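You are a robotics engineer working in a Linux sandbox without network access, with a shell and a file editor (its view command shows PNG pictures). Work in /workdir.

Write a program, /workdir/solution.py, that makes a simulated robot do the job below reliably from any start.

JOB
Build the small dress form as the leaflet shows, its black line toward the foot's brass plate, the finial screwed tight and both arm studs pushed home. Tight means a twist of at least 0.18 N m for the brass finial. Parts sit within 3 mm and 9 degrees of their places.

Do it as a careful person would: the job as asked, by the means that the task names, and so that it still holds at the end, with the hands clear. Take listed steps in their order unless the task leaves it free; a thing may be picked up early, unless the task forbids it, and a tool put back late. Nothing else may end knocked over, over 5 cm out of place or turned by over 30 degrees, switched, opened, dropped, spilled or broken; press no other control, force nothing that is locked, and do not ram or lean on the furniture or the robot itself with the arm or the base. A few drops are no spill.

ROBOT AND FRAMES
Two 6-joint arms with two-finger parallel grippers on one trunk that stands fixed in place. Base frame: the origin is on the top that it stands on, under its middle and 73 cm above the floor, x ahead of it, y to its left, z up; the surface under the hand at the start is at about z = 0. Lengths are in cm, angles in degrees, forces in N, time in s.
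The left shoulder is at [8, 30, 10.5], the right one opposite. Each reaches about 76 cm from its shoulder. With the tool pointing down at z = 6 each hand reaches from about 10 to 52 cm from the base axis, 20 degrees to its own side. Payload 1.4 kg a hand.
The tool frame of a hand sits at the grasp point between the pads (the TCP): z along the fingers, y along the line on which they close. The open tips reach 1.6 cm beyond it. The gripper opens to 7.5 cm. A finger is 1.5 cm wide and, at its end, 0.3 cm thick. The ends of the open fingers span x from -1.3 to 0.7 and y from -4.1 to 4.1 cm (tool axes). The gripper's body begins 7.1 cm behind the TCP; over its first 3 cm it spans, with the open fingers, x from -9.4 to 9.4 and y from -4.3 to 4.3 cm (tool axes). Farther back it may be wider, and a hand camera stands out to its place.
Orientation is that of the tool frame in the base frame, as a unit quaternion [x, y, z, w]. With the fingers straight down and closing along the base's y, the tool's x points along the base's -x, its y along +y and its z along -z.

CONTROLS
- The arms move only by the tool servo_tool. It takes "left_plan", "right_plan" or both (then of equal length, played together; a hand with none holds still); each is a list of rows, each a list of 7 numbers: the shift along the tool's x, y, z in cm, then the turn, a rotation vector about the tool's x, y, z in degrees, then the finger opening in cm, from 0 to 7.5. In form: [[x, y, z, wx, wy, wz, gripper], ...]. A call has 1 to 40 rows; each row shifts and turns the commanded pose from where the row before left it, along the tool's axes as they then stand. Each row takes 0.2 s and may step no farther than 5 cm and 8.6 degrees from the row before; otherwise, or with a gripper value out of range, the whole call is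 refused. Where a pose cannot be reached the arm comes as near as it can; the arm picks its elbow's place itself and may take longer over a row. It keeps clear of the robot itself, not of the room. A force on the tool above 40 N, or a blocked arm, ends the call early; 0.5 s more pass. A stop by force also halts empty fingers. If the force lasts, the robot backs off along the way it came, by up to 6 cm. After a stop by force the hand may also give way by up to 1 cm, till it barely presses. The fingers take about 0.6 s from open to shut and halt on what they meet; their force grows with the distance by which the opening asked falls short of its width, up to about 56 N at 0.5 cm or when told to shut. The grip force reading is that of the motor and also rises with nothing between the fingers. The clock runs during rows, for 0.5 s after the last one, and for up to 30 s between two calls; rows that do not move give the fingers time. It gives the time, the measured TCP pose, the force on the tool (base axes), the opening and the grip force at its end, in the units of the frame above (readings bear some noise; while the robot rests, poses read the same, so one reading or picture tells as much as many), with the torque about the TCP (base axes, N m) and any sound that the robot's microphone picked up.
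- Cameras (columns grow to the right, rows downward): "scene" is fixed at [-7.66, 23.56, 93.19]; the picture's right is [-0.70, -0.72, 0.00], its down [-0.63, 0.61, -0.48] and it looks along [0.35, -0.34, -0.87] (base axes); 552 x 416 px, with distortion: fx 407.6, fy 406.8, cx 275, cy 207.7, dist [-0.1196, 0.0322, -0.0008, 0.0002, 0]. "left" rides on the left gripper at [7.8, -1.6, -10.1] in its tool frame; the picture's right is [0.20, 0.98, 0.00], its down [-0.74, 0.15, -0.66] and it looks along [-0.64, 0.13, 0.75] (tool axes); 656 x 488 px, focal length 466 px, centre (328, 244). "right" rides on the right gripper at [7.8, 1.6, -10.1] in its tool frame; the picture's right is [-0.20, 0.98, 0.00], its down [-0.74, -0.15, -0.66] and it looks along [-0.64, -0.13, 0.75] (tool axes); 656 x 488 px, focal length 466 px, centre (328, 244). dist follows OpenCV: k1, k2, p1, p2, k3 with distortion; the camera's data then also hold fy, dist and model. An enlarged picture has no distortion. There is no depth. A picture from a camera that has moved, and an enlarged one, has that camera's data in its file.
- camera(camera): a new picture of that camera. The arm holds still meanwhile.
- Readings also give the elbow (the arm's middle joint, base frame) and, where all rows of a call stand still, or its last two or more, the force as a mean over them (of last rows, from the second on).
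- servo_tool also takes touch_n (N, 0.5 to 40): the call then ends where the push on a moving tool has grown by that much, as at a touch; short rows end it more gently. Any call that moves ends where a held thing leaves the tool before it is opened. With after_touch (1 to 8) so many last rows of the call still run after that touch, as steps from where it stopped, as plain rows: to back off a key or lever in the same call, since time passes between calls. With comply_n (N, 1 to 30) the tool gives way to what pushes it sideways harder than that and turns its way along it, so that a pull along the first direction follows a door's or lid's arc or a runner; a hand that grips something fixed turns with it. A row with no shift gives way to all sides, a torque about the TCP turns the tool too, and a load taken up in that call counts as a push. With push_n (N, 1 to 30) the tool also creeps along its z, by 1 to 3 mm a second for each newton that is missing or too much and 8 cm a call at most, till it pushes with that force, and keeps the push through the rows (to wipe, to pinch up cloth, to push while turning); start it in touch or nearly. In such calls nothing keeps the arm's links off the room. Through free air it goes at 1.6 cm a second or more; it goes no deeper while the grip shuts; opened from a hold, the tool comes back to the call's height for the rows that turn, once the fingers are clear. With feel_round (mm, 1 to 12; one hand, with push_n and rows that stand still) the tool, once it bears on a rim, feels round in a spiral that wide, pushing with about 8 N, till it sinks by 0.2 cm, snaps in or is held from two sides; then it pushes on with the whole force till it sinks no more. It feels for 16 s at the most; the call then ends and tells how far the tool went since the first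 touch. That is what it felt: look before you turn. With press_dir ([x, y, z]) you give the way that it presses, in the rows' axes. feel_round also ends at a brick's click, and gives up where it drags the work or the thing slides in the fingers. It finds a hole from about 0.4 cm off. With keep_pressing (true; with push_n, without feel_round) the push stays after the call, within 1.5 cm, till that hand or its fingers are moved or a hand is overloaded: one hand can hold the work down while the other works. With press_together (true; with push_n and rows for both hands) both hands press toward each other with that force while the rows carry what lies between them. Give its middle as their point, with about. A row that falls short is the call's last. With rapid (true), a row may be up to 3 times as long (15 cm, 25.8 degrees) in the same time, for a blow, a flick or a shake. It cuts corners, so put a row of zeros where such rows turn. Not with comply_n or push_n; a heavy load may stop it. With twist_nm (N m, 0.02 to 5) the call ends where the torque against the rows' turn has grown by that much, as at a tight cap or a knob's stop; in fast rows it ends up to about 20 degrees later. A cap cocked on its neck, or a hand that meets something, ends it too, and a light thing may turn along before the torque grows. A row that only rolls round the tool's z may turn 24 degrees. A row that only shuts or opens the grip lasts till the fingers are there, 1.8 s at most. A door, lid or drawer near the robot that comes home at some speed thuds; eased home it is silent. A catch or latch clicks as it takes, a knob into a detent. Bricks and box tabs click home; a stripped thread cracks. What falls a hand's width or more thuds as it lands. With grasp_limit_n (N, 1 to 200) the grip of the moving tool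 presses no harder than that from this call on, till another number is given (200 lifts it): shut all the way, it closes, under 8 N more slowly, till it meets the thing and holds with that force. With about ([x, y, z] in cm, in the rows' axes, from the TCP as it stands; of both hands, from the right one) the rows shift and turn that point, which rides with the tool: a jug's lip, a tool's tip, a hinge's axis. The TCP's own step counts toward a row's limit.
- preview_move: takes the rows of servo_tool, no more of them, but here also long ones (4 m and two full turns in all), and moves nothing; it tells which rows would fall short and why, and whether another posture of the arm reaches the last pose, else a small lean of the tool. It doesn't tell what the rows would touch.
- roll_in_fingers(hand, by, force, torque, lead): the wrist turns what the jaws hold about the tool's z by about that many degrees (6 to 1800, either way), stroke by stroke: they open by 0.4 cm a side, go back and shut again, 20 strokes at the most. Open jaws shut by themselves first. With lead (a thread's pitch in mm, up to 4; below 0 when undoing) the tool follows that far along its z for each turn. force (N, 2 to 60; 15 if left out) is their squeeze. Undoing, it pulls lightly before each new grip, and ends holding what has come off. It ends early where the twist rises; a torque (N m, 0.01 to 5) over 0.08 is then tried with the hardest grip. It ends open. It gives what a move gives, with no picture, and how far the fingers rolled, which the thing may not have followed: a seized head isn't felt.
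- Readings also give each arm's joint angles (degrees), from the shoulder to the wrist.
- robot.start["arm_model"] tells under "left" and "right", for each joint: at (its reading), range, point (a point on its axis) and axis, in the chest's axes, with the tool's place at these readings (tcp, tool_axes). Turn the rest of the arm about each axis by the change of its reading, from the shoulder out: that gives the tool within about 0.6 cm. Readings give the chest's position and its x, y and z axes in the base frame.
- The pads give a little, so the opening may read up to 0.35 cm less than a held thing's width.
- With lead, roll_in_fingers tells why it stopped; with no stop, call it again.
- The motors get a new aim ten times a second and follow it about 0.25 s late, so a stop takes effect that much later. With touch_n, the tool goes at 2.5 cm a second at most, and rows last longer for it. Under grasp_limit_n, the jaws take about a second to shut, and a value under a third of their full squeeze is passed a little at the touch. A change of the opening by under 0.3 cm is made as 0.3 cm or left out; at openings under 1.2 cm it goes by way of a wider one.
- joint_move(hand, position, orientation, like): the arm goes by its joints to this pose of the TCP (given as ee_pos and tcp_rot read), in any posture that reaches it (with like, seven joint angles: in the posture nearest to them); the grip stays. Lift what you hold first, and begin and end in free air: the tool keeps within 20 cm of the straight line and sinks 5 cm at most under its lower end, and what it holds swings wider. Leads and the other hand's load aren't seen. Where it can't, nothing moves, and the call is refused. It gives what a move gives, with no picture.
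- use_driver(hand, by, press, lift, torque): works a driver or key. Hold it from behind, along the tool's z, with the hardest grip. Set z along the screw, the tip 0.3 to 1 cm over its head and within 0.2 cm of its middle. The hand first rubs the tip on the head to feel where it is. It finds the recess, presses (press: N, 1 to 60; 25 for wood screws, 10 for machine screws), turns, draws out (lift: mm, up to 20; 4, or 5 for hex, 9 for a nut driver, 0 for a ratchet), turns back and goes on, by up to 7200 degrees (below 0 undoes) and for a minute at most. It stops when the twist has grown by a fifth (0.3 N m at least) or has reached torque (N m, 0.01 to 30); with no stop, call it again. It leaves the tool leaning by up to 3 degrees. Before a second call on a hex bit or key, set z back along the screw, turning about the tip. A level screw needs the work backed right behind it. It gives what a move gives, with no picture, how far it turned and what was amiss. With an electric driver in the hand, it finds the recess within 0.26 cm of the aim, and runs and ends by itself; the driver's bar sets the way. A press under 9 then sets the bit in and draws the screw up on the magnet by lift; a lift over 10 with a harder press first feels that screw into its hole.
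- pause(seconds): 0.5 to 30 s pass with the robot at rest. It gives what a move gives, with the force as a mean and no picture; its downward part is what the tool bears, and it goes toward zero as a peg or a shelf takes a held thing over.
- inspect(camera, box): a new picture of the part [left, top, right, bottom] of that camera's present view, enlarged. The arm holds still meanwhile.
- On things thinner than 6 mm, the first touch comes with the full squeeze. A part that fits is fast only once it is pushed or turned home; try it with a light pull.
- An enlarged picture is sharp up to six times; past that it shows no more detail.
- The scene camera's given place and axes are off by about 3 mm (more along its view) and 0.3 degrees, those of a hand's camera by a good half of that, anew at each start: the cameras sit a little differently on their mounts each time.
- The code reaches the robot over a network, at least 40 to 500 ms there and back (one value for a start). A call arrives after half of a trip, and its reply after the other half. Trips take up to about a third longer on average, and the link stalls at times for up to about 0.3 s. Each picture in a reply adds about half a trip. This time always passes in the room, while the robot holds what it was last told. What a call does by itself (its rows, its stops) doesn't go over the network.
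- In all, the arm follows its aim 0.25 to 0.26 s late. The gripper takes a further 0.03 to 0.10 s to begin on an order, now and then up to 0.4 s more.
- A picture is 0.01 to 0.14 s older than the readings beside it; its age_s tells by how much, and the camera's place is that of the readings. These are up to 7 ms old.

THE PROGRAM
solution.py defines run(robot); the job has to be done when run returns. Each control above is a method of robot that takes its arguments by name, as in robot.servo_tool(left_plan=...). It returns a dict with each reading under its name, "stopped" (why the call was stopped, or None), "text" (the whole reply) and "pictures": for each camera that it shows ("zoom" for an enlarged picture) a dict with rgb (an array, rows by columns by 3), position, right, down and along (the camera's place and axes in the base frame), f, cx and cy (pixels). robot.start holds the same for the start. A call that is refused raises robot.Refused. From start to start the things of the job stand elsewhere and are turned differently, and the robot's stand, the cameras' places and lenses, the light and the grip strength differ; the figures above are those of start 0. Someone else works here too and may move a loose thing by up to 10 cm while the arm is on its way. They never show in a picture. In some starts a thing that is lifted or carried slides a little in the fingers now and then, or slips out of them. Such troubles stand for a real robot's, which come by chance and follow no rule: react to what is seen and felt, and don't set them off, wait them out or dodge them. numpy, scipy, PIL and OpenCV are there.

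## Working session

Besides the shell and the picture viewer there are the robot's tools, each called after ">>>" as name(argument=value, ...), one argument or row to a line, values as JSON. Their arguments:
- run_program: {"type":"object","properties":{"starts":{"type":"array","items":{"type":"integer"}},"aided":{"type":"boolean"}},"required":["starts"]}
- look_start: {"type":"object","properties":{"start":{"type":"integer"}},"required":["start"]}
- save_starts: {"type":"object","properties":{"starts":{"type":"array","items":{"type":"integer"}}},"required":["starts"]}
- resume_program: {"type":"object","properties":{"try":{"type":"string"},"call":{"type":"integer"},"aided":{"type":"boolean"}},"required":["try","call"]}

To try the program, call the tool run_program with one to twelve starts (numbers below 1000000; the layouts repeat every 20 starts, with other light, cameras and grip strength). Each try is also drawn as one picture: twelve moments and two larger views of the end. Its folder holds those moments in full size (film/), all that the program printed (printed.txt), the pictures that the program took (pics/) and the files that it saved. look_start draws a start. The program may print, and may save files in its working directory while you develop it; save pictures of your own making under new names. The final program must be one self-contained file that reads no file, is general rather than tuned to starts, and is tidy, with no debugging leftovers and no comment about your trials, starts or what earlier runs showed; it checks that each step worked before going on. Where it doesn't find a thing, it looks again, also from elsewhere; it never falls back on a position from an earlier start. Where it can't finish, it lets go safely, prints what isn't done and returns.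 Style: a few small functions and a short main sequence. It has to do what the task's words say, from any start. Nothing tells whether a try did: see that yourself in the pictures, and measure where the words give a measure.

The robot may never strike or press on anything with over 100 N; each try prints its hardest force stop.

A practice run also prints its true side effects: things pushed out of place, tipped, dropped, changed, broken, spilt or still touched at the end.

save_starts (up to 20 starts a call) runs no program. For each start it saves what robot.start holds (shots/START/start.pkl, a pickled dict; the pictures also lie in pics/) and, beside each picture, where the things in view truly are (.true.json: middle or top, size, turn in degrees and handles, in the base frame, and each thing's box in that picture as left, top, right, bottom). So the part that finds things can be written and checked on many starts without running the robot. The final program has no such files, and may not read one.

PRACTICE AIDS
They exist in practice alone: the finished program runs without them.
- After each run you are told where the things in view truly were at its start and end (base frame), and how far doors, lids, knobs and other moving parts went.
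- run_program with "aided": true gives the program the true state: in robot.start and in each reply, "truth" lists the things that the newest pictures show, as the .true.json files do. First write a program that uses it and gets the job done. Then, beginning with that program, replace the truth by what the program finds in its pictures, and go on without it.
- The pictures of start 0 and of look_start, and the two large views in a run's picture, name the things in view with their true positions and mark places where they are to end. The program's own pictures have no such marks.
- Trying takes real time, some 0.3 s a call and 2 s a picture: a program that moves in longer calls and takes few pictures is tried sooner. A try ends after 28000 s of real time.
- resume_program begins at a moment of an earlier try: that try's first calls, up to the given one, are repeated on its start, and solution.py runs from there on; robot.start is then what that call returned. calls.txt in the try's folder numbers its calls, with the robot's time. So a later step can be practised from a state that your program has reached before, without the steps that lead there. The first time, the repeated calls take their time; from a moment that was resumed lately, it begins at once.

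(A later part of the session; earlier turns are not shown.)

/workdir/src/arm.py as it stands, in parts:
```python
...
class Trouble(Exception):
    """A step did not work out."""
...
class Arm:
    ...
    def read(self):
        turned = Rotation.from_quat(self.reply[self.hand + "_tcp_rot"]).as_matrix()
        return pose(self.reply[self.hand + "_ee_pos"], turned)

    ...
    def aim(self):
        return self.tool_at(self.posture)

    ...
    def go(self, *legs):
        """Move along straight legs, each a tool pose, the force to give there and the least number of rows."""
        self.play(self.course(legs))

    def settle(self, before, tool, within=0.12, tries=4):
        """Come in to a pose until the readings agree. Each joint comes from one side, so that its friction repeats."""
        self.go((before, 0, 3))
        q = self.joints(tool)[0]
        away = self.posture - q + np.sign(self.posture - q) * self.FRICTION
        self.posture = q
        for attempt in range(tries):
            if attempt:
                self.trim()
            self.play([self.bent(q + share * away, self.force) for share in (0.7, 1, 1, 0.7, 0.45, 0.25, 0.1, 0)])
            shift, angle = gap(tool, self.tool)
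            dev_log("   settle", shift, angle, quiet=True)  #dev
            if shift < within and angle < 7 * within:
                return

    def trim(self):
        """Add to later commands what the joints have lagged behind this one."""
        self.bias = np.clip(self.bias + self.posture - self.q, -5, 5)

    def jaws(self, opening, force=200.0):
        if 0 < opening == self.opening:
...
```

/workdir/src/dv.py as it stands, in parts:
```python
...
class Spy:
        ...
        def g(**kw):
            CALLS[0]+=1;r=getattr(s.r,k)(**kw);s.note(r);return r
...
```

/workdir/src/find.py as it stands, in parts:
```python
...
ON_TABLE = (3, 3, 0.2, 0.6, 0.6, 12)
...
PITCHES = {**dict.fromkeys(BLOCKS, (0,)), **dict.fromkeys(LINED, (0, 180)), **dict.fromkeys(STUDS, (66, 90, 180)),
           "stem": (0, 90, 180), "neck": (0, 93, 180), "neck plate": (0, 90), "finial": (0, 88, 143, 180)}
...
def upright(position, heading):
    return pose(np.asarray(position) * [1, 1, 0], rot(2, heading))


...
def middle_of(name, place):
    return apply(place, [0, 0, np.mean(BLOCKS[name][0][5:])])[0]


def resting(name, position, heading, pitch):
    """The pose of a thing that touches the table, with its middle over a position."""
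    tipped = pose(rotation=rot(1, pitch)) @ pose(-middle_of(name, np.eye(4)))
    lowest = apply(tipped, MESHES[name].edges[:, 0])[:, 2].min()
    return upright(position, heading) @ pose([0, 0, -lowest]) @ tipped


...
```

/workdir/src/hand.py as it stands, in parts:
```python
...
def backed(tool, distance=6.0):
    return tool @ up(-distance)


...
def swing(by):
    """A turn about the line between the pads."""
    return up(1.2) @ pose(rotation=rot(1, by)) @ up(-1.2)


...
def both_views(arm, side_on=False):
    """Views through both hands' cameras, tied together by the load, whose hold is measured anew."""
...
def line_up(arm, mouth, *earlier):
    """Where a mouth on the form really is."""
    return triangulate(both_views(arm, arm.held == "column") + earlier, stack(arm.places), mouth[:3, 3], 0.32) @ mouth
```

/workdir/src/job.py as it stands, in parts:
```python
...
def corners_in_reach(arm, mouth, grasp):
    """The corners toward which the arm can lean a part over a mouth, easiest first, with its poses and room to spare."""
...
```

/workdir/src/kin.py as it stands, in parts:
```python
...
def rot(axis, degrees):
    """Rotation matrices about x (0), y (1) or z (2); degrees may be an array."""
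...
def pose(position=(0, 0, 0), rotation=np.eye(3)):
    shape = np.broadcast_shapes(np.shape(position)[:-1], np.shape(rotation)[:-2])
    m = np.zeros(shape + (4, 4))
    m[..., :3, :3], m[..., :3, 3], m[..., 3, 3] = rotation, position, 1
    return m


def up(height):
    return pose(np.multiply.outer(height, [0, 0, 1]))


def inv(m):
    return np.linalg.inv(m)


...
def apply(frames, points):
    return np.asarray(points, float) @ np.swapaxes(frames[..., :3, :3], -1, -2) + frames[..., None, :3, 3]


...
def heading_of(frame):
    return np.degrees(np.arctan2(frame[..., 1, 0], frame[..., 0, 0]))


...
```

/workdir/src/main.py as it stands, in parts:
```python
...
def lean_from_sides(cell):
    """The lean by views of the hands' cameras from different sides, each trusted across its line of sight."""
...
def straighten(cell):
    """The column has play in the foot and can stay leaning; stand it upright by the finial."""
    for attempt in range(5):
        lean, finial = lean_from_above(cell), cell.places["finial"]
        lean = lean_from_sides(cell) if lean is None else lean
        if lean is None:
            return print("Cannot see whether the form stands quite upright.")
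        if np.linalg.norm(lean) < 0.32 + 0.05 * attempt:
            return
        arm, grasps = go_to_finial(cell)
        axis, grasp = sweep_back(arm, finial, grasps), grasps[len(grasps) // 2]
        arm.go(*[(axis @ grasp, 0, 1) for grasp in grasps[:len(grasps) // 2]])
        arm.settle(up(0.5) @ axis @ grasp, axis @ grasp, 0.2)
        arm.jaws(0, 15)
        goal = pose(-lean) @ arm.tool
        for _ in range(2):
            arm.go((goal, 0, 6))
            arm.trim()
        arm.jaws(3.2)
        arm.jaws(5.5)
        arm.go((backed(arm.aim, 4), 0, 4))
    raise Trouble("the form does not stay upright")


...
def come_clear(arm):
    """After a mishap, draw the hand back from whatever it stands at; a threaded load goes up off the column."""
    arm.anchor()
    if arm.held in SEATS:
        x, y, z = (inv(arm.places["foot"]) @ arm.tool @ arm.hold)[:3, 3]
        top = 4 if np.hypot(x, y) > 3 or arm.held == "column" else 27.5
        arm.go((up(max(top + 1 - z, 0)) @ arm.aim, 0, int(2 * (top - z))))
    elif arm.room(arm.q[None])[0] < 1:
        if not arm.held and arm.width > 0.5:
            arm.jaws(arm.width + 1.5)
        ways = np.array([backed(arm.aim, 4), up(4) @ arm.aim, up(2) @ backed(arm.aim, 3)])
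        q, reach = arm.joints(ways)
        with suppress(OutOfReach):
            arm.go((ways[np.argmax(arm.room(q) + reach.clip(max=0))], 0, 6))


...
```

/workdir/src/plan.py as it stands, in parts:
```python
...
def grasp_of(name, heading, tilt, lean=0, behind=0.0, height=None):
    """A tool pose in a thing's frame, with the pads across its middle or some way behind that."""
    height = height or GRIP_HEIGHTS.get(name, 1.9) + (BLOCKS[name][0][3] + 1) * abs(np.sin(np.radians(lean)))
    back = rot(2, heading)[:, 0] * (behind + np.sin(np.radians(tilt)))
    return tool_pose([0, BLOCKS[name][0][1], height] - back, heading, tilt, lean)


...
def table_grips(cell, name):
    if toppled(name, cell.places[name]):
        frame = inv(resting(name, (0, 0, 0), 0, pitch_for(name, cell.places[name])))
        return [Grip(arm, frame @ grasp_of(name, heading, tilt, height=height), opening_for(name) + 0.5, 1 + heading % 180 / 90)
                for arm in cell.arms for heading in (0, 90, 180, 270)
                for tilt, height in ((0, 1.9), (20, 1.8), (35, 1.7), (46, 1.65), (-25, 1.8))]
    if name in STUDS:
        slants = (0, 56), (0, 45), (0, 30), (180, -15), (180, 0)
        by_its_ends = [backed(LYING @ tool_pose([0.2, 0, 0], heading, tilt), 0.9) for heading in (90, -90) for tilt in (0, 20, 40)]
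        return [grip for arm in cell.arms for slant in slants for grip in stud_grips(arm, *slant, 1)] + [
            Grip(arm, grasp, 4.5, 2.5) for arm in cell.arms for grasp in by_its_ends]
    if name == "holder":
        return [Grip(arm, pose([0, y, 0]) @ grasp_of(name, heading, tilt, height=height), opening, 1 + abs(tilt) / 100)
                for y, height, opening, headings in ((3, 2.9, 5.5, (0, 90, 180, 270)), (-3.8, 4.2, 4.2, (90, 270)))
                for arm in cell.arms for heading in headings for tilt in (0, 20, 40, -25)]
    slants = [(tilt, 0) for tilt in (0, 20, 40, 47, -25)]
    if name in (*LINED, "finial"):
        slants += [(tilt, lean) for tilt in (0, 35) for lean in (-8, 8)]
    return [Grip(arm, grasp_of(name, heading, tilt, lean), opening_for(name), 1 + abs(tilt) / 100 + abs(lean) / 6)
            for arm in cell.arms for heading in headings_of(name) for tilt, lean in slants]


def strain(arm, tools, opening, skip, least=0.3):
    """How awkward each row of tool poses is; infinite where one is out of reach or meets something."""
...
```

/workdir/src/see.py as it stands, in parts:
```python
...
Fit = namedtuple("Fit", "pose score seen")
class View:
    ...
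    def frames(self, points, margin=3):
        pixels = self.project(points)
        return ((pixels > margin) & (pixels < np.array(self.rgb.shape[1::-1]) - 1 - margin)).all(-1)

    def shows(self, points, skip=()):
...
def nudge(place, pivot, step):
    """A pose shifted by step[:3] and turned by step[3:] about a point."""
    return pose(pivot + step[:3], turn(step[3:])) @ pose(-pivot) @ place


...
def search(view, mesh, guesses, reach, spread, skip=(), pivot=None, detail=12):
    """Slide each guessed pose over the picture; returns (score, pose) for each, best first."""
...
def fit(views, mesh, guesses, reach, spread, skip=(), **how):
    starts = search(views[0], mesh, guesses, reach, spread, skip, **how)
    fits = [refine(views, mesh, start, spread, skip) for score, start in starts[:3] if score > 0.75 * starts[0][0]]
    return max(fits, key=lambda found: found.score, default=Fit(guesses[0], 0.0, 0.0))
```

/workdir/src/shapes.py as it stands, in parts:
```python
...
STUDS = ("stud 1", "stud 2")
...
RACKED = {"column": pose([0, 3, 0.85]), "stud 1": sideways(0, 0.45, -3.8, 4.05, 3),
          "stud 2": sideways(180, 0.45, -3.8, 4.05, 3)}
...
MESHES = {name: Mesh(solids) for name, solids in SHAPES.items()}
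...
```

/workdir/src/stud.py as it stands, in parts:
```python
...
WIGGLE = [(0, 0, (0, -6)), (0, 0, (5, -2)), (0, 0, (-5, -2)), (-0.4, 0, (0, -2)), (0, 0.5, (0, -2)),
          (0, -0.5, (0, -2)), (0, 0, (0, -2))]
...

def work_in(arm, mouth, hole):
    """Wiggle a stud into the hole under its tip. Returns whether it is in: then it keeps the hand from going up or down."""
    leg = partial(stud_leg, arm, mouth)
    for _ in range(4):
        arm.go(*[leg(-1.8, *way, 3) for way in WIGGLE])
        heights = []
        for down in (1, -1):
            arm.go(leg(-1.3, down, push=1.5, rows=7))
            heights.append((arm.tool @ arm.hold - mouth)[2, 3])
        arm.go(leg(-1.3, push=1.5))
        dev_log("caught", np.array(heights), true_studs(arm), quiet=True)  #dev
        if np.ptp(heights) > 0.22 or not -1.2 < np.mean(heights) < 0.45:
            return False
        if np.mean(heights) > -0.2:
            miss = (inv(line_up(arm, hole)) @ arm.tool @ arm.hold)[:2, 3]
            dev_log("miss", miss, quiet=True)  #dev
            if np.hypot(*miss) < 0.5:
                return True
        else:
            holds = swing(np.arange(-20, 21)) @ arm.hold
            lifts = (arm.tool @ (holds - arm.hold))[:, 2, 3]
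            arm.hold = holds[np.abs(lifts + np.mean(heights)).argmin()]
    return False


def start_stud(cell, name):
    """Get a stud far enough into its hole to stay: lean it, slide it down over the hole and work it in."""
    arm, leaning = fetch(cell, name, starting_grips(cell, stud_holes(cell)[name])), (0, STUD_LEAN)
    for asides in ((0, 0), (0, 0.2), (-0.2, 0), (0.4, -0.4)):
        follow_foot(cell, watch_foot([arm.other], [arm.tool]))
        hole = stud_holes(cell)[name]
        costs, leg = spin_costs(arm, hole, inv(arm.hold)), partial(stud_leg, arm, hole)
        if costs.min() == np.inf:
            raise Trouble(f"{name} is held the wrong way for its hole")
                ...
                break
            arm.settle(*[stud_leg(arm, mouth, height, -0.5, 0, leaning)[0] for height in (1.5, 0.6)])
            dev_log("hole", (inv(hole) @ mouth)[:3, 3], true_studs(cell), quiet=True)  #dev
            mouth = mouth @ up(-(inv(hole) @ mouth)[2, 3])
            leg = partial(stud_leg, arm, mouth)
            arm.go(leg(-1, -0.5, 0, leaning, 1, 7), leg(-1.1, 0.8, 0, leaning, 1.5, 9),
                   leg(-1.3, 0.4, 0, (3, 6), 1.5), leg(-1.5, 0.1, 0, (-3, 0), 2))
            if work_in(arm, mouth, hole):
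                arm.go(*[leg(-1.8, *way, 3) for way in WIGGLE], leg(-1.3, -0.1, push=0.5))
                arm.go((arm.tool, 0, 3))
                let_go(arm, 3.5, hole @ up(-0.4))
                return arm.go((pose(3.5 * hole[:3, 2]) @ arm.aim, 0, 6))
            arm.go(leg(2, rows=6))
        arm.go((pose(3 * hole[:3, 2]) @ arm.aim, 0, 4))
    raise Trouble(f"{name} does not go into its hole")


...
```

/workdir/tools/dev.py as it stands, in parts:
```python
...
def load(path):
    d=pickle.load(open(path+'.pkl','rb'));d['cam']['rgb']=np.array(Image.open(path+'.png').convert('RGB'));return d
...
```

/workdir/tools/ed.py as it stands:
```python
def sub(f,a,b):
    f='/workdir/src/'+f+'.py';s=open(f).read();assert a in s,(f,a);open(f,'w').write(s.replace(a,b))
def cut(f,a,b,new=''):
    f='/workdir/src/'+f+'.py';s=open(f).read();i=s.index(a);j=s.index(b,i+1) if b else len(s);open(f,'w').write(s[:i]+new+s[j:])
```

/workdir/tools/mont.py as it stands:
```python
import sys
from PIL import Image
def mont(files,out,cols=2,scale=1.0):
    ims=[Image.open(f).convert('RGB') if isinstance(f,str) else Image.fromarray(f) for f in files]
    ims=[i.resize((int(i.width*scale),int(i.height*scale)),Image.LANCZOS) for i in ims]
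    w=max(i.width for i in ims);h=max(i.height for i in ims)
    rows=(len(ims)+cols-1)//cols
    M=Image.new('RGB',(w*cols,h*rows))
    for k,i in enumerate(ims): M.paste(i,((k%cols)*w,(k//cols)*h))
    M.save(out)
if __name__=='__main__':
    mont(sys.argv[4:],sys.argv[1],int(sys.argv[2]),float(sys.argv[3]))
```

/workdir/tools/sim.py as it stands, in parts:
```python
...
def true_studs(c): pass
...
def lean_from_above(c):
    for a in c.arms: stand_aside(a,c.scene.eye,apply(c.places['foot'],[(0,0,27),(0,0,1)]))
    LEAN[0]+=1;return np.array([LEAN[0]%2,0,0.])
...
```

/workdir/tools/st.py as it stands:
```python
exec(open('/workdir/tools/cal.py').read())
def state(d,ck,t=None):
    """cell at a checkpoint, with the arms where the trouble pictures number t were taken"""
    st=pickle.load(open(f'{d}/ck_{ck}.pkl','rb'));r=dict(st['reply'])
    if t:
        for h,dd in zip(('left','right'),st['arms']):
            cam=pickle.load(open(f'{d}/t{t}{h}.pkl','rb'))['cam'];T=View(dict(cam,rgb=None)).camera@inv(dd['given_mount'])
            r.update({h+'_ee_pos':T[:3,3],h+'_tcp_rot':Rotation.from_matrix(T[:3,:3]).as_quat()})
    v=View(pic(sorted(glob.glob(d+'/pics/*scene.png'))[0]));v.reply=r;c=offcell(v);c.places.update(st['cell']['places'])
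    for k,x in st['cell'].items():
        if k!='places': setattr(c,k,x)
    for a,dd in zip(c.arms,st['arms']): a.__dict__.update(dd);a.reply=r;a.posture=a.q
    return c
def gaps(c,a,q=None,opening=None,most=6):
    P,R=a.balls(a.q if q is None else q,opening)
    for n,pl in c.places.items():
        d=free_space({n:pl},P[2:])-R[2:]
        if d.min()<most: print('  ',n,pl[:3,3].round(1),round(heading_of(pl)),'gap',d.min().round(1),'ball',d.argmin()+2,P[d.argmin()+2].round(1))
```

```bash
cd /workdir && d=runs/063_start219; python3 tools/mont.py v/a.png 3 0.75 $d/f012.jpg $d/f013.jpg $d/f015.jpg $d/t1scene.png $d/t1left.png $d/t1right.png; cat src/find.py
```

```text
# ---------------------------------------------------------------- finding things

# Lightness, warmth and greenness against the table's.
TINTS = {"foot": (-0.6, 0.3, 0), "holder": (-0.1, 0.25, 0), "stem": (-0.8, 0.63, -0.06), "neck": (-0.05, 0.25, 0),
         "hem plate": (-0.4, 0.75, -0.03), "neck plate": (-0.6, 0.68, 0), "finial": (-0.45, 1.0, 0.32),
         **dict.fromkeys(LINED, (0.05, 0.55, 0.05)), **dict.fromkeys(STUDS, (-0.7, 0.68, 0))}
TINT_SPREAD = np.array([0.3, 0.17, 0.065])
DIM_EDGED = ("foot", "holder", "stem", "finial")
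ON_TABLE = (3, 3, 0.2, 0.6, 0.6, 12)
# How far a thing's axis can be from upright when it has come to rest; the first is the way that it is wanted.
PITCHES = {**dict.fromkeys(BLOCKS, (0,)), **dict.fromkeys(LINED, (0, 180)), **dict.fromkeys(STUDS, (66, 90, 180)),
           "stem": (0, 90, 180), "neck": (0, 93, 180), "neck plate": (0, 90), "finial": (0, 88, 143, 180)}


def tint(rgb):
    return np.log(rgb + 5.0) @ np.array([[1 / 3, 1, -0.5], [1 / 3, 0, 1], [1 / 3, -1, -0.5]])


def table_tint(view):
    tints = tint(view.rgb[::8, ::8].reshape(-1, 3))
    tints = tints[tints[:, 0] > 4]
    return np.median(tints[tints[:, 1] <= np.percentile(tints[:, 1], 4) + 0.13], 0)


def upright(position, heading):
    return pose(np.asarray(position) * [1, 1, 0], rot(2, heading))


def pitch_of(place):
    return np.degrees(np.arccos(place[..., 2, 2].clip(-1, 1)))


def middle_of(name, place):
    return apply(place, [0, 0, np.mean(BLOCKS[name][0][5:])])[0]


def resting(name, position, heading, pitch):
    """The pose of a thing that touches the table, with its middle over a position."""
    tipped = pose(rotation=rot(1, pitch)) @ pose(-middle_of(name, np.eye(4)))
    lowest = apply(tipped, MESHES[name].edges[:, 0])[:, 2].min()
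    return upright(position, heading) @ pose([0, 0, -lowest]) @ tipped


def settled(name, place):
    """The rest that a thing comes to from a pose."""
    pitch = min(PITCHES[name], key=lambda pitch: abs(pitch - pitch_of(place)))
    heading = heading_of(place[:, 2:]) if pitch % 180 else heading_of(place) + pitch
    return resting(name, middle_of(name, place), heading, pitch)


def toppled(name, place):
    return pitch_of(settled(name, place)) > PITCHES[name][0] + 45


def pitch_for(name, place):
    """The pitch at which to set down a thing that is taken in this pose."""
    return pitch_of(settled(name, place)) if toppled(name, place) else PITCHES[name][0]


def perch(places, name, point):
    """The shift up onto the plate of the foot or the holder, for a small thing that is over one of them."""
    plates = [plate for plate in ("foot", "holder") if plate in places and name in (*ROUND, *STUDS)]
    under = [BLOCKS[plate][0][6] for plate in plates if free_space({plate: places[plate]}, np.r_[point[:2], 0.3]) < 0]
    return up(max(under, default=0))


def find_leaflet(view):
    """The leaflet is the bright face with print all over it."""
    grey = view.rgb.mean(2).astype("f4")
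    paper = cv2.morphologyEx(grey, cv2.MORPH_CLOSE, np.ones((5, 5)))
    ink = np.argwhere((grey < 0.8 * paper) & (np.log(paper + 5) > table_tint(view)[0] + 0.25))[:, ::-1]
    ink = view.on_level(ink[::len(ink) // 1500 + 1], 13)
    ink = ink[view.shows(ink)]
    middle = ink[cdist(ink, ink).clip(0, 25).sum(1).argmin()]
    facing = np.degrees(np.arctan2(middle[1], middle[0])) - 90
    guesses = upright(middle, facing + np.arange(-75, 76, 3))
    for reach in (14, 3):
        guesses = [place for _, place in search(view, MESHES["leaflet"], guesses, reach, ON_TABLE, detail=2)]
    return fit([view], MESHES["leaflet"], guesses[:8], 1.5, ON_TABLE)


def blobs(view, known, warm=0.15, height=1.0, apart=1.0):
    """Middles and radii of the patches over the table that are warmer in colour than it, apart from the known things."""
    grid = np.moveaxis(np.mgrid[-6:76:0.4, -80:80:0.4, 1:2], 0, -1)[:, :, 0] * [1, 1, height]
    colours = sample(view.rgb, view.project(grid))
    warmth = tint(cv2.GaussianBlur(colours.astype("f4"), (0, 0), 0.8))[..., 1] - table_tint(view)[1]
    seen = view.shows(grid[::2, ::2].reshape(-1, 3)).reshape(grid[::2, ::2].shape[:2])
    seen = (cv2.resize(seen.astype("u1"), grid.shape[1::-1]) > 0) & colours.any(-1)
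    table = cv2.morphologyEx((seen & (warmth < 0.13)).astype("u1"), cv2.MORPH_OPEN, np.ones((5, 5)))
    if not table.any():
        return []
    top = cv2.fillConvexPoly(0 * table, cv2.convexHull(cv2.findNonZero(table)), 1)
    other = cv2.morphologyEx(top & seen & (warmth > warm), cv2.MORPH_CLOSE, np.ones((5, 5)))
    depth = 0.4 * cv2.GaussianBlur(cv2.distanceTransform(other, cv2.DIST_L2, 5), (0, 0), 1)
    peaks = (depth > 0.6) & (depth == cv2.dilate(depth, np.ones((7, 7)))) & (free_space(known, grid) > apart)
    found = []
    for radius, *middle in sorted(np.c_[depth[peaks], grid[peaks]].tolist(), reverse=True):
        if all(np.linalg.norm(middle - before) > size + radius for before, size in found):
            found.append((np.array(middle), radius))
    return found


def tint_miss(view, name, place):
    """How far the colour inside a thing's outline is from what it should be, in spreads."""
    points = visible_outline(view, MESHES[name], place, (name,))[0]
    colour = np.median(sample(view.rgb, view.project(0.8 * points + 0.2 * points.mean(0))), 0)
    return np.linalg.norm((tint(colour) - table_tint(view) - TINTS[name]) / TINT_SPREAD)


def line_vote(view, name, place):
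    """1 if the black line shows where this pose has it, -1 if that side is bare, 0 if it cannot be seen."""
    front = SHAPES[name][0][:-2, 36]
    heights = np.linspace(0.25, front[-1, 2] - 0.25, 20)
    line = np.c_[0 * heights, np.interp(heights, front[:, 2], front[:, 1]), heights]
    sight = apply(inv(place), view.eye) - line
    normals = np.cross([1, 0, 0], np.gradient(line, axis=0))
    facing = (normals * sight).sum(1) / np.linalg.norm(normals, axis=1) / np.linalg.norm(sight, axis=1)
    line = line[(facing * view.scale(place[:3, 3]) > 4.5) & (facing > 0.2) & view.shows(apply(place, line), (name,))
                & ~MESHES[name].hides(sight[0] + line[0], line)]
    if len(line) < 7:
        return 0
    across = np.linspace(-0.8, 0.8, 33)
    band = apply(place, line[:, None] + np.c_[across, 0.05 * across**2, 0 * across])
    profile = sample(view.rgb, view.project(band)).mean((0, 2))
    dip = (1 - profile[7:-7] / (np.minimum(profile[:-14], profile[14:]) + 1)).max()
    dev_options([(dip, Fit(0, len(line), 0))])  #dev
    return int(dip > 0.18) - int(dip < 0.06)


def identify(view, known, name, mesh, middle, pitch):
    """The best fit of a thing that rests near a point, turned any way."""
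    even = name in (*ROUND, *STUDS) and pitch % 180 == 0
    guesses = perch(known, name, middle) @ resting(name, middle, [0] if even else np.arange(0, 360, 12), pitch)
    starts = search(view, mesh, guesses, 1.5 + 0.6 * BLOCKS[name][0][3], ON_TABLE, (name,), detail=8)
    places = [place for _, place in starts] or list(guesses)
    trials = [[place] for place in places] if pitch % 180 else [
        [nudge(place, middle_of(name, place), np.array([0, 0, 0, 0, 0, by]))
         for place in places[:3] for by in ([0] if even else [-4, 0, 4])]]
    found = max((fit([view], mesh, trial, 0.7, ON_TABLE, (name,)) for trial in trials), key=lambda found: found.score)
    if found.score < 0.3 or found.seen < 0.5:
        return found._replace(score=0.0)
    miss = max(tint_miss(view, name, found.pose) - 2, 0)
    return found._replace(score=found.score + 0.1 * ((name in DIM_EDGED) - miss + found.seen - 1))


def sightings(view, known, meshes, kinds):
    """For each patch on the table, the name and fit that explain it best; kinds are the names and pitches to try."""
    found = []
    may_have_rolled = any(pitch for _, pitch in kinds)
    for middle, radius in blobs(view, known) + (blobs(view, known, 0.45, 1.7, 0.2) if may_have_rolled else []):
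        options = [(name, identify(view, known, name, meshes[name], middle, pitch)) for name, pitch in kinds
                   if 0.35 * BLOCKS[name][0][3] < radius < BLOCKS[name][0][3] + 2]
        if options:
            found.append(max(options, key=lambda option: option[1].score))
            dev_log("  blob", middle[:2], radius, [(n, int(pitch_of(f.pose)), round(float(f.score), 2)) for n, f in sorted(options, key=lambda o: -o[1].score)[:3]], quiet=True)  #dev
    return found
```

View /workdir/v/a.png

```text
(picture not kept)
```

```bash
cd /workdir
for d in runs/05[134]_start* runs/063_start*; do python3 - $d <<'E'
import sys,pickle,os,numpy as np
d=sys.argv[1];p=d+'/ck_took_column.pkl'
if os.path.exists(p):
    st=pickle.load(open(p,'rb'));a=[a for a in st['arms'] if a['held']][0];g=np.linalg.inv(a['hold'])
    L=open(d+'/log.txt').read();seg=L[L.find('CK took column'):L.find('CK 03') if 'CK 03' in L else None]
    print(d[5:],'h %.1f tilt %.0f'%(g[2,3],np.degrees(np.arccos(-g[2,2]))),'mates',seg.count('mate')//4,'swung',seg.count('swung'),'TR',seg.count('TROUBLE'))
E
done
```

```text
051_start54 h 5.1 tilt 57 mates 1 swung 0 TR 0
051_start58 h 7.5 tilt 59 mates 1 swung 0 TR 0
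051_start63 h 4.9 tilt 58 mates 1 swung 1 TR 0
051_start71 h 4.8 tilt 57 mates 1 swung 1 TR 0
051_start75 h 7.3 tilt 58 mates 1 swung 0 TR 0
051_start76 h 7.6 tilt 58 mates 1 swung 0 TR 0
051_start77 h 5.1 tilt 57 mates 1 swung 0 TR 0
051_start81 h 5.0 tilt 58 mates 1 swung 1 TR 0
051_start84 h 7.8 tilt 59 mates 1 swung 1 TR 0
051_start85 h 5.0 tilt 58 mates 1 swung 0 TR 0
051_start90 h 7.7 tilt 60 mates 1 swung 0 TR 0
053_start160 h 5.2 tilt 58 mates 2 swung 0 TR 0
053_start162 h 7.8 tilt 58 mates 1 swung 1 TR 0
053_start163 h 5.1 tilt 57 mates 1 swung 0 TR 0
053_start166 h 4.7 tilt 57 mates 8 swung 1 TR 8
053_start167 h 5.1 tilt 58 mates 1 swung 1 TR 0
053_start168 h 5.2 tilt 58 mates 1 swung 0 TR 0
053_start169 h 5.0 tilt 59 mates 2 swung 0 TR 0
053_start170 h 7.4 tilt 58 mates 2 swung 0 TR 0
053_start172 h 5.1 tilt 58 mates 1 swung 1 TR 0
053_start173 h 4.7 tilt 57 mates 1 swung 0 TR 0
053_start174 h 5.2 tilt 58 mates 1 swung 1 TR 0
053_start179 h 5.1 tilt 58 mates 1 swung 1 TR 0
054_start181 h 4.9 tilt 58 mates 1 swung 1 TR 0
054_start184 h 5.0 tilt 58 mates 1 swung 0 TR 0
054_start185 h 7.2 tilt 59 mates 0 swung 0 TR 4
054_start186 h 5.1 tilt 57 mates 1 swung 1 TR 0
054_start187 h 4.7 tilt 57 mates 1 swung 1 TR 0
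054_start190 h 7.5 tilt 59 mates 3 swung 0 TR 0
054_start191 h 7.2 tilt 58 mates 4 swung 4 TR 8
054_start192 h 5.2 tilt 58 mates 1 swung 0 TR 0
054_start195 h 7.4 tilt 58 mates 1 swung 0 TR 0
054_start196 h 7.4 tilt 58 mates 3 swung 1 TR 1
054_start197 h 5.1 tilt 58 mates 1 swung 0 TR 0
054_start198 h 4.9 tilt 57 mates 1 swung 1 TR 0
063_start200 h 7.5 tilt 58 mates 1 swung 0 TR 0
063_start201 h 4.9 tilt 57 mates 1 swung 0 TR 0
063_start203 h 5.2 tilt 57 mates 1 swung 0 TR 0
063_start205 h 7.5 tilt 58 mates 1 swung 0 TR 0
063_start208 h 7.7 tilt 58 mates 1 swung 1 TR 0
063_start210 h 7.4 tilt 59 mates 1 swung 0 TR 0
063_start211 h 5.0 tilt 57 mates 1 swung 0 TR 0
063_start213 h 4.9 tilt 58 mates 1 swung 1 TR 0
063_start214 h 5.1 tilt 58 mates 1 swung 1 TR 0
063_start216 h 7.4 tilt 58 mates 1 swung 0 TR 0
063_start219 h 5.1 tilt 58 mates 0 swung 0 TR 4
```

```bash
cd /workdir && python3 - <<'E'
import glob,re,collections
seqs=[]
for f in glob.glob('runs/05[34]_start*/log.txt')+glob.glob('runs/063_start*/log.txt'):
    cur=[];L=open(f).read().split('\n')
    for i,l in enumerate(L):
        if l.startswith('   settle'): cur.append(float(l.split()[1]))
        elif cur: seqs.append((f.split('/')[1],cur,l[:30]));cur=[]
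print(len(seqs))
for f,c,l in seqs:
    if any(b>0.5 and b>0.6*a and b<1.6*a for a,b in zip(c,c[1:])) and not l.startswith('at') or l.startswith('at') and c[-1]>0.35: print(f,c,l)
E
```

```text
2147
053_start172 [0.49, 0.26, 0.41, 0.52] locate 53 waist 0.84 1.00 [-1.
054_start190 [0.69, 0.57, 0.23, 0.24]   mate [ 0.31  0.29 -0.1 ] [ 9
054_start181 [0.59, 0.2, 0.19, 0.21, 0.26, 0.38] at [0.06 0.14 0.34] [-0.18  0.
053_start173 [0.34, 0.41, 0.23, 0.52, 0.48] at [ 0.44 -0.18 -0.05] [-0.04 
054_start191 [3.61, 2.94, 2.88, 2.83] TROUBLE 4 366 534.20 the right
053_start170 [0.62, 0.17, 1.62, 0.33, 0.58, 0.8] at [ 0.66 -0.34 -0.3 ] [ 0.69 
053_start170 [0.44, 0.07, 1.32, 0.33, 0.51, 0.53] at [ 0.47 -0.21 -0.14] [ 0.57 
053_start170 [0.4, 0.09, 1.43, 0.14, 0.31, 0.43] at [ 0.28 -0.25 -0.21] [ 0.35 
054_start197 [0.92, 0.1, 0.31, 0.27, 0.39, 0.37] at [-0.1  -0.09  0.34] [0.03 0
063_start213 [0.29, 0.58, 0.63, 0.72, 0.48] at [-0.46 -0.15 -0.02] [ 0.56 
063_start208 [0.55, 0.51, 0.21] stroke [27.73  0.   25.79] [0.
063_start210 [0.93, 0.93, 0.94, 0.83, 2.19, 1.68, 1.61, 1.6] at [ 0.26 -0.12 -1.58] [-1.61 
063_start210 [1.19, 1.11, 1.04, 0.97, 2.27]    ! right 3182.80 ['stopped i
063_start210 [0.76, 0.63, 0.42, 0.36] at [-0.06  0.05 -0.35] [-0.25 
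063_start210 [0.55, 0.46, 0.43, 0.6] at [-0.01 -0.46 -0.38] [ 0.66 
```

```bash
cd /workdir && ls runs/063_start219/pics | grep png | tr '\n' ' ' | cut -c1-1500; echo; ls runs/054_start185/pics 2>/dev/null | grep png | tr '\n' ' ' | cut -c1-1200; echo; cat > /tmp/t3.py <<'E'
exec(open('/workdir/tools/st.py').read())
def dev_log(*a,**k): pass
for d in sorted(glob.glob('runs/063_start*')+glob.glob('runs/054_start*')):
    if not os.path.exists(d+'/ck_02.pkl') or not glob.glob(d+'/pics/*scene.png'): continue
    c=state(d,'02');f=c.places['foot'];o=[]
    for tilt,h in ((58,9),(66,9),(76,9),(76,12)):
      best=[np.inf,np.inf]
      for a in c.arms:
        for hd in (0,90,180,270):
            g=grasp_of('column',hd,tilt,0,-.2,h);tools=(f@up(np.array([1.4,3.4,9]))@g)[None]
            k=strain(a,tools,4.5,('column','foot'))[0]
            if k<np.inf: k+=max(1-corners_in_reach(a,f@up(3.38),g)[2]/20,0)
            best[hd//90%2]=min(best[hd//90%2],k)
      o+=best
    print(d[5:],f[:2,3].round(),round(heading_of(f))%180,np.array(o).round(1),flush=True)
E
timeout 500 python3 -u /tmp/t3.py
```

```text
000_left.png 000_right.png 000_scene.png 001_scene.png 002_scene.png 003_scene.png 004_scene.png 005_zoom.png 006_zoom.png 007_zoom.png 008_zoom.png 009_zoom.png 010_zoom.png 011_zoom.png 012_zoom.png 013_zoom.png 014_zoom.png 015_zoom.png 016_zoom.png 017_zoom.png 018_zoom.png 019_zoom.png 020_zoom.png 021_zoom.png 035_scene.png 036_zoom.png 037_zoom.png 038_zoom.png 039_zoom.png 040_zoom.png 041_zoom.png 042_zoom.png 043_zoom.png 044_zoom.png 045_zoom.png 046_zoom.png 047_zoom.png 048_zoom.png 049_zoom.png 050_zoom.png 051_zoom.png 052_zoom.png 059_left.png 063_left.png 067_left.png 071_left.png 074_left.png 078_left.png 082_left.png 086_left.png 092_right.png 096_right.png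 099_right.png 103_right.png 107_right.png 110_right.png 114_right.png 117_right.png 118_scene.png 124_right.png 142_right.png 158_right.png 166_left.png 184_left.png 200_left.png 201_scene.png 206_left.png 228_right.png 231_right.png 235_right.png 238_right.png 241_left.png 247_left.png 254_right.png 255_left.png 266_scene.png 267_left.png 268_right.png 279_scene.png 280_zoom.png 281_zoom.png 282_zoom.png 283_zoom.png 284_zoom.png 291_left.png 297_left.png 303_scene.png 304_zoom.png 305_zoom.png 306_zoom.png 307_zoom.png 308_zoom.png 309_zoom.png 310_zoom.png 311_zoom.png 312_zoom.png 313_zoom.png 314_zoom.png 315_zoom.png 316_zoom.png 317_zoom.png 318_zoom.png 319_zoom.png 320_zoom.png 321_zoom.png 327_left.png 330_left.png 338_right.png 341_right.png 348_left.png 352_left.png 357_right.png 360_right.pn

000_left.png 000_right.png 000_scene.png 001_scene.png 002_scene.png 003_scene.png 004_scene.png 005_zoom.png 006_zoom.png 007_zoom.png 008_zoom.png 009_zoom.png 010_zoom.png 011_zoom.png 012_zoom.png 013_zoom.png 014_zoom.png 015_zoom.png 016_zoom.png 017_zoom.png 018_zoom.png 032_scene.png 033_zoom.png 034_zoom.png 035_zoom.png 036_zoom.png 037_zoom.png 038_zoom.png 039_zoom.png 040_zoom.png 041_zoom.png 042_zoom.png 049_scene.png 050_zoom.png 051_zoom.png 052_zoom.png 053_zoom.png 054_zoom.png 055_zoom.png 056_zoom.png 057_zoom.png 058_zoom.png 059_zoom.png 066_left.png 069_left.png 073_left.png 077_left.png 080_left.png 084_left.png 087_left.png 091_left.png 096_right.png 100_right.png 104_right.png 108_right.png 114_right.png 117_right.png 121_right.png 124_right.png 125_scene.png 133_left.png 154_left.png 170_left.png 171_scene.png 176_left.png 179_left.png 197_right.png 201_right.png 204_right.png 207_left.png 212_left.png 220_right.png 221_left.png 229_scene.png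 230_left.png 231_right.png 242_scene.png 243_zoom.png 244_zoom.png 245_zoom.png 252_left.png 256_left.png 262_right.png 268_left.png 274_scene.png 275_zoom.png 276_zoom.png 277_zoom.png 278_zoom.png 279_zoom.png 280

054_start181 [20. -0.] 78 [0.1 inf 0.1 inf 0.1 inf 0.1 inf]
054_start184 [26. -0.] 107 [0.1 0.1 0.1 0.1 0.1 0.1 0.1 0.1]
054_start185 [26.  2.] 78 [0.1 0.1 0.1 0.1 0.1 0.1 0.1 0.1]
054_start186 [20.  2.] 102 [0.1 inf 0.1 inf 0.1 inf 0.1 inf]
054_start187 [22.  2.] 78 [0.1 0.5 0.1 0.4 0.1 inf 0.1 inf]
054_start190 [32. 12.] 120 [0.1 0.  0.1 0.  0.2 0.  0.1 0. ]
054_start191 [18. -4.] 72 [0.1 inf 0.1 inf 0.1 inf 0.1 inf]
054_start192 [20.  2.] 102 [0.1 inf 0.1 inf 0.1 inf 0.1 inf]
054_start195 [18. -2.] 72 [0.1 inf 0.1 inf 0.1 inf 0.1 inf]
054_start196 [22. -2.] 78 [0.1 inf 0.1 inf 0.8 inf 0.1 inf]
054_start197 [28. -0.] 77 [0.1 0.1 0.1 0.1 0.1 0.1 0.1 0.1]
054_start198 [18. -4.] 90 [0.1 inf 0.1 inf 0.1 inf 0.1 inf]
063_start200 [26.  0.] 78 [0.1 0.1 0.1 0.1 0.1 0.1 0.1 0.1]
063_start201 [20. -2.] 78 [0.1 inf 0.1 inf 0.1 inf 0.1 inf]
063_start203 [22.  4.] 108 [0.1 inf 0.1 0.8 0.1 inf 0.1 inf]
063_start205 [26.  2.] 78 [0.1 0.1 0.1 0.1 0.1 0.1 0.1 0.1]
063_start208 [28.  0.] 108 [0.1 0.  0.1 0.1 0.1 0.4 0.1 0.1]
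063_start210 [30. 12.] 120 [0.1 0.  0.1 0.  0.1 0.  0.1 0. ]
063_start211 [18. -2.] 72 [0.1 inf 0.1 inf 0.1 inf 0.1 inf]
063_start213 [26.  2.] 84 [0.1 0.1 0.1 0.1 0.1 0.1 0.1 0.1]
063_start214 [30. -0.] 72 [0.1 0.  0.1 0.1 0.1 0.6 0.1 0.1]
063_start216 [22. -4.] 90 [0.1 0.3 0.1 0.7 0.7 inf 0.1 inf]
063_start219 [26.  2.] 79 [0.1 0.1 0.1 0.1 0.1 0.1 0.1 0.1]
```

```bash
cd /workdir && cat > /tmp/e.py <<'E'
exec(open('tools/ed.py').read())
# holder grip
sub('plan','(-3.8, 4.2, 4.2, (90, 270))','(-3.8, 4.2, 4.2, (0, 180))')
# blocked settle
sub('arm','''        self.posture = q
        for attempt in range(tries):''','''        self.posture, last = q, np.inf
        for attempt in range(tries):''')
sub('arm','''            if shift < within and angle < 7 * within:
                return
''','''            if shift < within and angle < 7 * within:
                return
            if shift > max(0.85, 0.7 * last):
                self.bias = np.zeros(6)
                self.go((before, 0, 3))
                raise Trouble(f"something holds the {self.hand} hand off")
            last = shift
''')
# studs
cut('stud','def work_in(','def start_stud(','''def holds_hand(arm, mouth):
    """Wiggle a stud into the hole under its tip. If it is in, it keeps the hand from going up or down: returns that height."""
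    leg, heights = partial(stud_leg, arm, mouth), []
    arm.go(*[leg(-1.8, *way, 3) for way in WIGGLE])
    for down in (1, -1):
        arm.go(leg(-1.3, down, push=1.5, rows=7))
        heights.append((arm.tool @ arm.hold - mouth)[2, 3])
    arm.go(leg(-1.3, push=1.5))
    dev_log("caught", np.array(heights), true_studs(arm), quiet=True)  #dev
    if np.ptp(heights) < 0.22 and -1.2 < np.mean(heights) < 0.45:
        return np.mean(heights)


def work_in(arm, mouth, hole):
    """Work a stud in and make good how it has swung in the fingers; returns whether it is in.

    A stud that is in is not drawn back for another try, as it would drag the form along."""
    leg, height = partial(stud_leg, arm, mouth), None
    with suppress(OutOfReach, Lost):
        for tolerance in (0.5, 0.65, 0.8, 0.8):
            height = holds_hand(arm, mouth)
            if height is None:
                return False
            if height < -0.2:
                holds = swing(np.arange(-20, 21)) @ arm.hold
                arm.hold = holds[np.abs((arm.tool @ (holds - arm.hold))[:, 2, 3] + height).argmin()]
                continue
            miss = (inv(line_up(arm, hole)) @ arm.tool @ arm.hold)[:2, 3]
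            dev_log("miss", miss, quiet=True)  #dev
            if np.hypot(*miss) < tolerance:
                break
        arm.go(*[leg(-1.8, *way, 3) for way in WIGGLE], leg(-1.3, -0.1, push=0.5))
    return height is not None


''')
sub('stud','''                arm.go(*[leg(-1.8, *way, 3) for way in WIGGLE], leg(-1.3, -0.1, push=0.5))
                arm.go((arm.tool, 0, 3))
''','''                arm.go((arm.tool, 0, 3))
''')
sub('hand','both_views(arm, arm.held == "column")','both_views(arm, arm.held in RACKED)')
sub('main','''        ways = np.array([backed(arm.aim, 4), up(4) @ arm.aim, up(2) @ backed(arm.aim, 3)])
''','''        ways = np.array([backed(arm.aim, 4), up(4) @ arm.aim, up(2) @ backed(arm.aim, 3)])
        if arm.held in STUDS and arm.aim[2, 3] > 15:
            ways = (arm.aim @ arm.hold @ up(3) @ inv(arm.hold))[None]
''')
# lean
sub('main','''        lean, finial = lean_from_above(cell), cell.places["finial"]
        lean = lean_from_sides(cell) if lean is None else lean
        if lean is None:
            return print("Cannot see whether the form stands quite upright.")
''','''        leans = [lean for lean in (lean_from_sides(cell), lean_from_above(cell)) if lean is not None]
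        if not leans:
            return print("Cannot see whether the form stands quite upright.")
        lean, finial = np.average(leans, 0, (2, 1)[:len(leans)]), cell.places["finial"]
        dev_log("LEANS", leans)  #dev
''')
# lying column
sub('find','''"stem": (0, 90, 180), "neck"''','''"column": (0, 92), "stem": (0, 90, 180), "neck"''')
sub('find','''    return resting(name, middle_of(name, place), heading, pitch)
''','''    rest = resting(name, middle_of(name, place), heading, pitch)
    return rest @ spun(90 * round(heading_of(inv(rest) @ place) / 90)) if name == "column" else rest
''')
sub('find','''def pitch_of(place):''','''def spun(angle):
    """A turn about a thing's own axis."""
    return pose(rotation=rot(2, angle))


def pitch_of(place):''')
sub('find','''def sightings(view, known, meshes, kinds):''','''def lying_column(view):
    """The best fit of the column as it lies anywhere in a view, judged by its whole length and by its lower end."""
    skip, pitch, found = ("column",), PITCHES["column"][1], Fit(None, 0.0, 0.0)
    middles = np.mgrid[2:70:8, -68:69:8, 1:2].reshape(3, -1).T
    guesses = resting("column", middles[view.frames(middles), None], np.arange(0, 180, 4), pitch).reshape(-1, 4, 4)
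    shown = view.shows(apply(guesses, np.linspace((0, 0, 2), (0, 0, 23), 4)).reshape(-1, 3), skip).reshape(-1, 4)
    for _, start in search(view, MESHES["column"], guesses[shown.sum(1) > 2], 4.5, ON_TABLE, skip, detail=4)[:6]:
        for by, roll in ((0, 0), (0, 90), (180, 0), (180, 90)):
            guess = resting("column", middle_of("column", start), heading_of(start[:, 2:]) + by, pitch) @ spun(roll)
            end = fit([view], MESHES["column end"], guess @ up(np.arange(-4, 5, 2)), 1.5, ON_TABLE, skip)
            turns = [nudge(end.pose, end.pose[:3, 3], np.array([0, 0, 0, 0, 0, angle])) for angle in np.arange(-8, 9)]
            whole = fit([view], MESHES["column"], turns, 0.5, ON_TABLE, skip)
            dev_log("  bar", middle_of("column", whole.pose), heading_of(whole.pose[:, 2:]), roll, end.score, end.seen, whole.score, whole.seen, quiet=True)  #dev
            if min(whole.seen, end.seen) > 0.5 and (whole.score + end.score) / 2 > found.score:
                found = whole._replace(score=(whole.score + end.score) / 2)
    return found


def sightings(view, known, meshes, kinds):''')
E
python3 /tmp/e.py; sed -n 1,75p src/kin.py; grep -n "pose(rotation=rot(2" src/*.py | grep -v "src/x\|src/e0"
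```

```text
import re
from collections import namedtuple
from contextlib import contextmanager, suppress
from copy import copy
from functools import cached_property, partial

import cv2
import numpy as np
from scipy.linalg import block_diag
from scipy.ndimage import gaussian_filter1d
from scipy.optimize import least_squares
from scipy.spatial.distance import cdist
from scipy.spatial.transform import Rotation

BASE = {"left": np.array([6.0, 30.0, 10.5]), "right": np.array([6.0, -30.0, 10.5])}
UPPER, FORE, FORE_BEND, WRIST = 26.4, np.hypot(24.5, 6.0), np.degrees(np.arctan2(6.0, 24.5)), 7.4
TOOL = np.array([4.4, 0.0, 16.63])
Q_LOW = np.array([-148.0, -88, 2, -88, -88, -118])
Q_HIGH = np.array([148.0, 118, 175, 88, 88, 118])


def rot(axis, degrees):
    """Rotation matrices about x (0), y (1) or z (2); degrees may be an array."""
    a = np.radians(degrees)
    m = np.zeros(np.shape(a) + (3, 3))
    i, j = (axis + 1) % 3, (axis + 2) % 3
    m[..., axis, axis] = 1
    m[..., i, i] = m[..., j, j] = np.cos(a)
    m[..., j, i] = np.sin(a)
    m[..., i, j] = -np.sin(a)
    return m


def pose(position=(0, 0, 0), rotation=np.eye(3)):
    shape = np.broadcast_shapes(np.shape(position)[:-1], np.shape(rotation)[:-2])
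    m = np.zeros(shape + (4, 4))
    m[..., :3, :3], m[..., :3, 3], m[..., 3, 3] = rotation, position, 1
    return m


def up(height):
    return pose(np.multiply.outer(height, [0, 0, 1]))


def inv(m):
    return np.linalg.inv(m)


def unit(vector):
    return vector / np.linalg.norm(vector)


def rotvec(rotation):
    return Rotation.from_matrix(rotation[..., :3, :3]).as_rotvec(degrees=True)


def turn(vector):
    return Rotation.from_rotvec(vector, degrees=True).as_matrix()


def apply(frames, points):
    return np.asarray(points, float) @ np.swapaxes(frames[..., :3, :3], -1, -2) + frames[..., None, :3, 3]


def between(a, b, shares):
    step = inv(a) @ b
    shares = np.asarray(shares)[:, None]
    return a @ pose(step[:3, 3] * shares, turn(rotvec(step) * shares))


def gap(a, b):
    step = inv(a) @ b
    return np.linalg.norm(step[..., :3, 3], axis=-1), np.linalg.norm(rotvec(step), axis=-1)


src/find.py:33:    return pose(rotation=rot(2, angle))
src/hand.py:239:    return pose(rotation=rot(2, roll)) @ grasp
src/plan.py:31:    return [Grip(arm, pose(rotation=rot(2, roll)) @ stud_grasp(heading, tilt), 4.5, cost + abs(roll) / 100)
src/plan.py:41:    return pose(rotation=rot(2, np.arange(0, 360, step)))
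src/stud.py:150:    tools = leaning @ (pose(rotation=rot(2, SPINS)) @ grasp)[:, None]
src/stud.py:225:        arm.hold = arm.hold @ pose(rotation=rot(2, -SPINS[costs.argmin()]))
```

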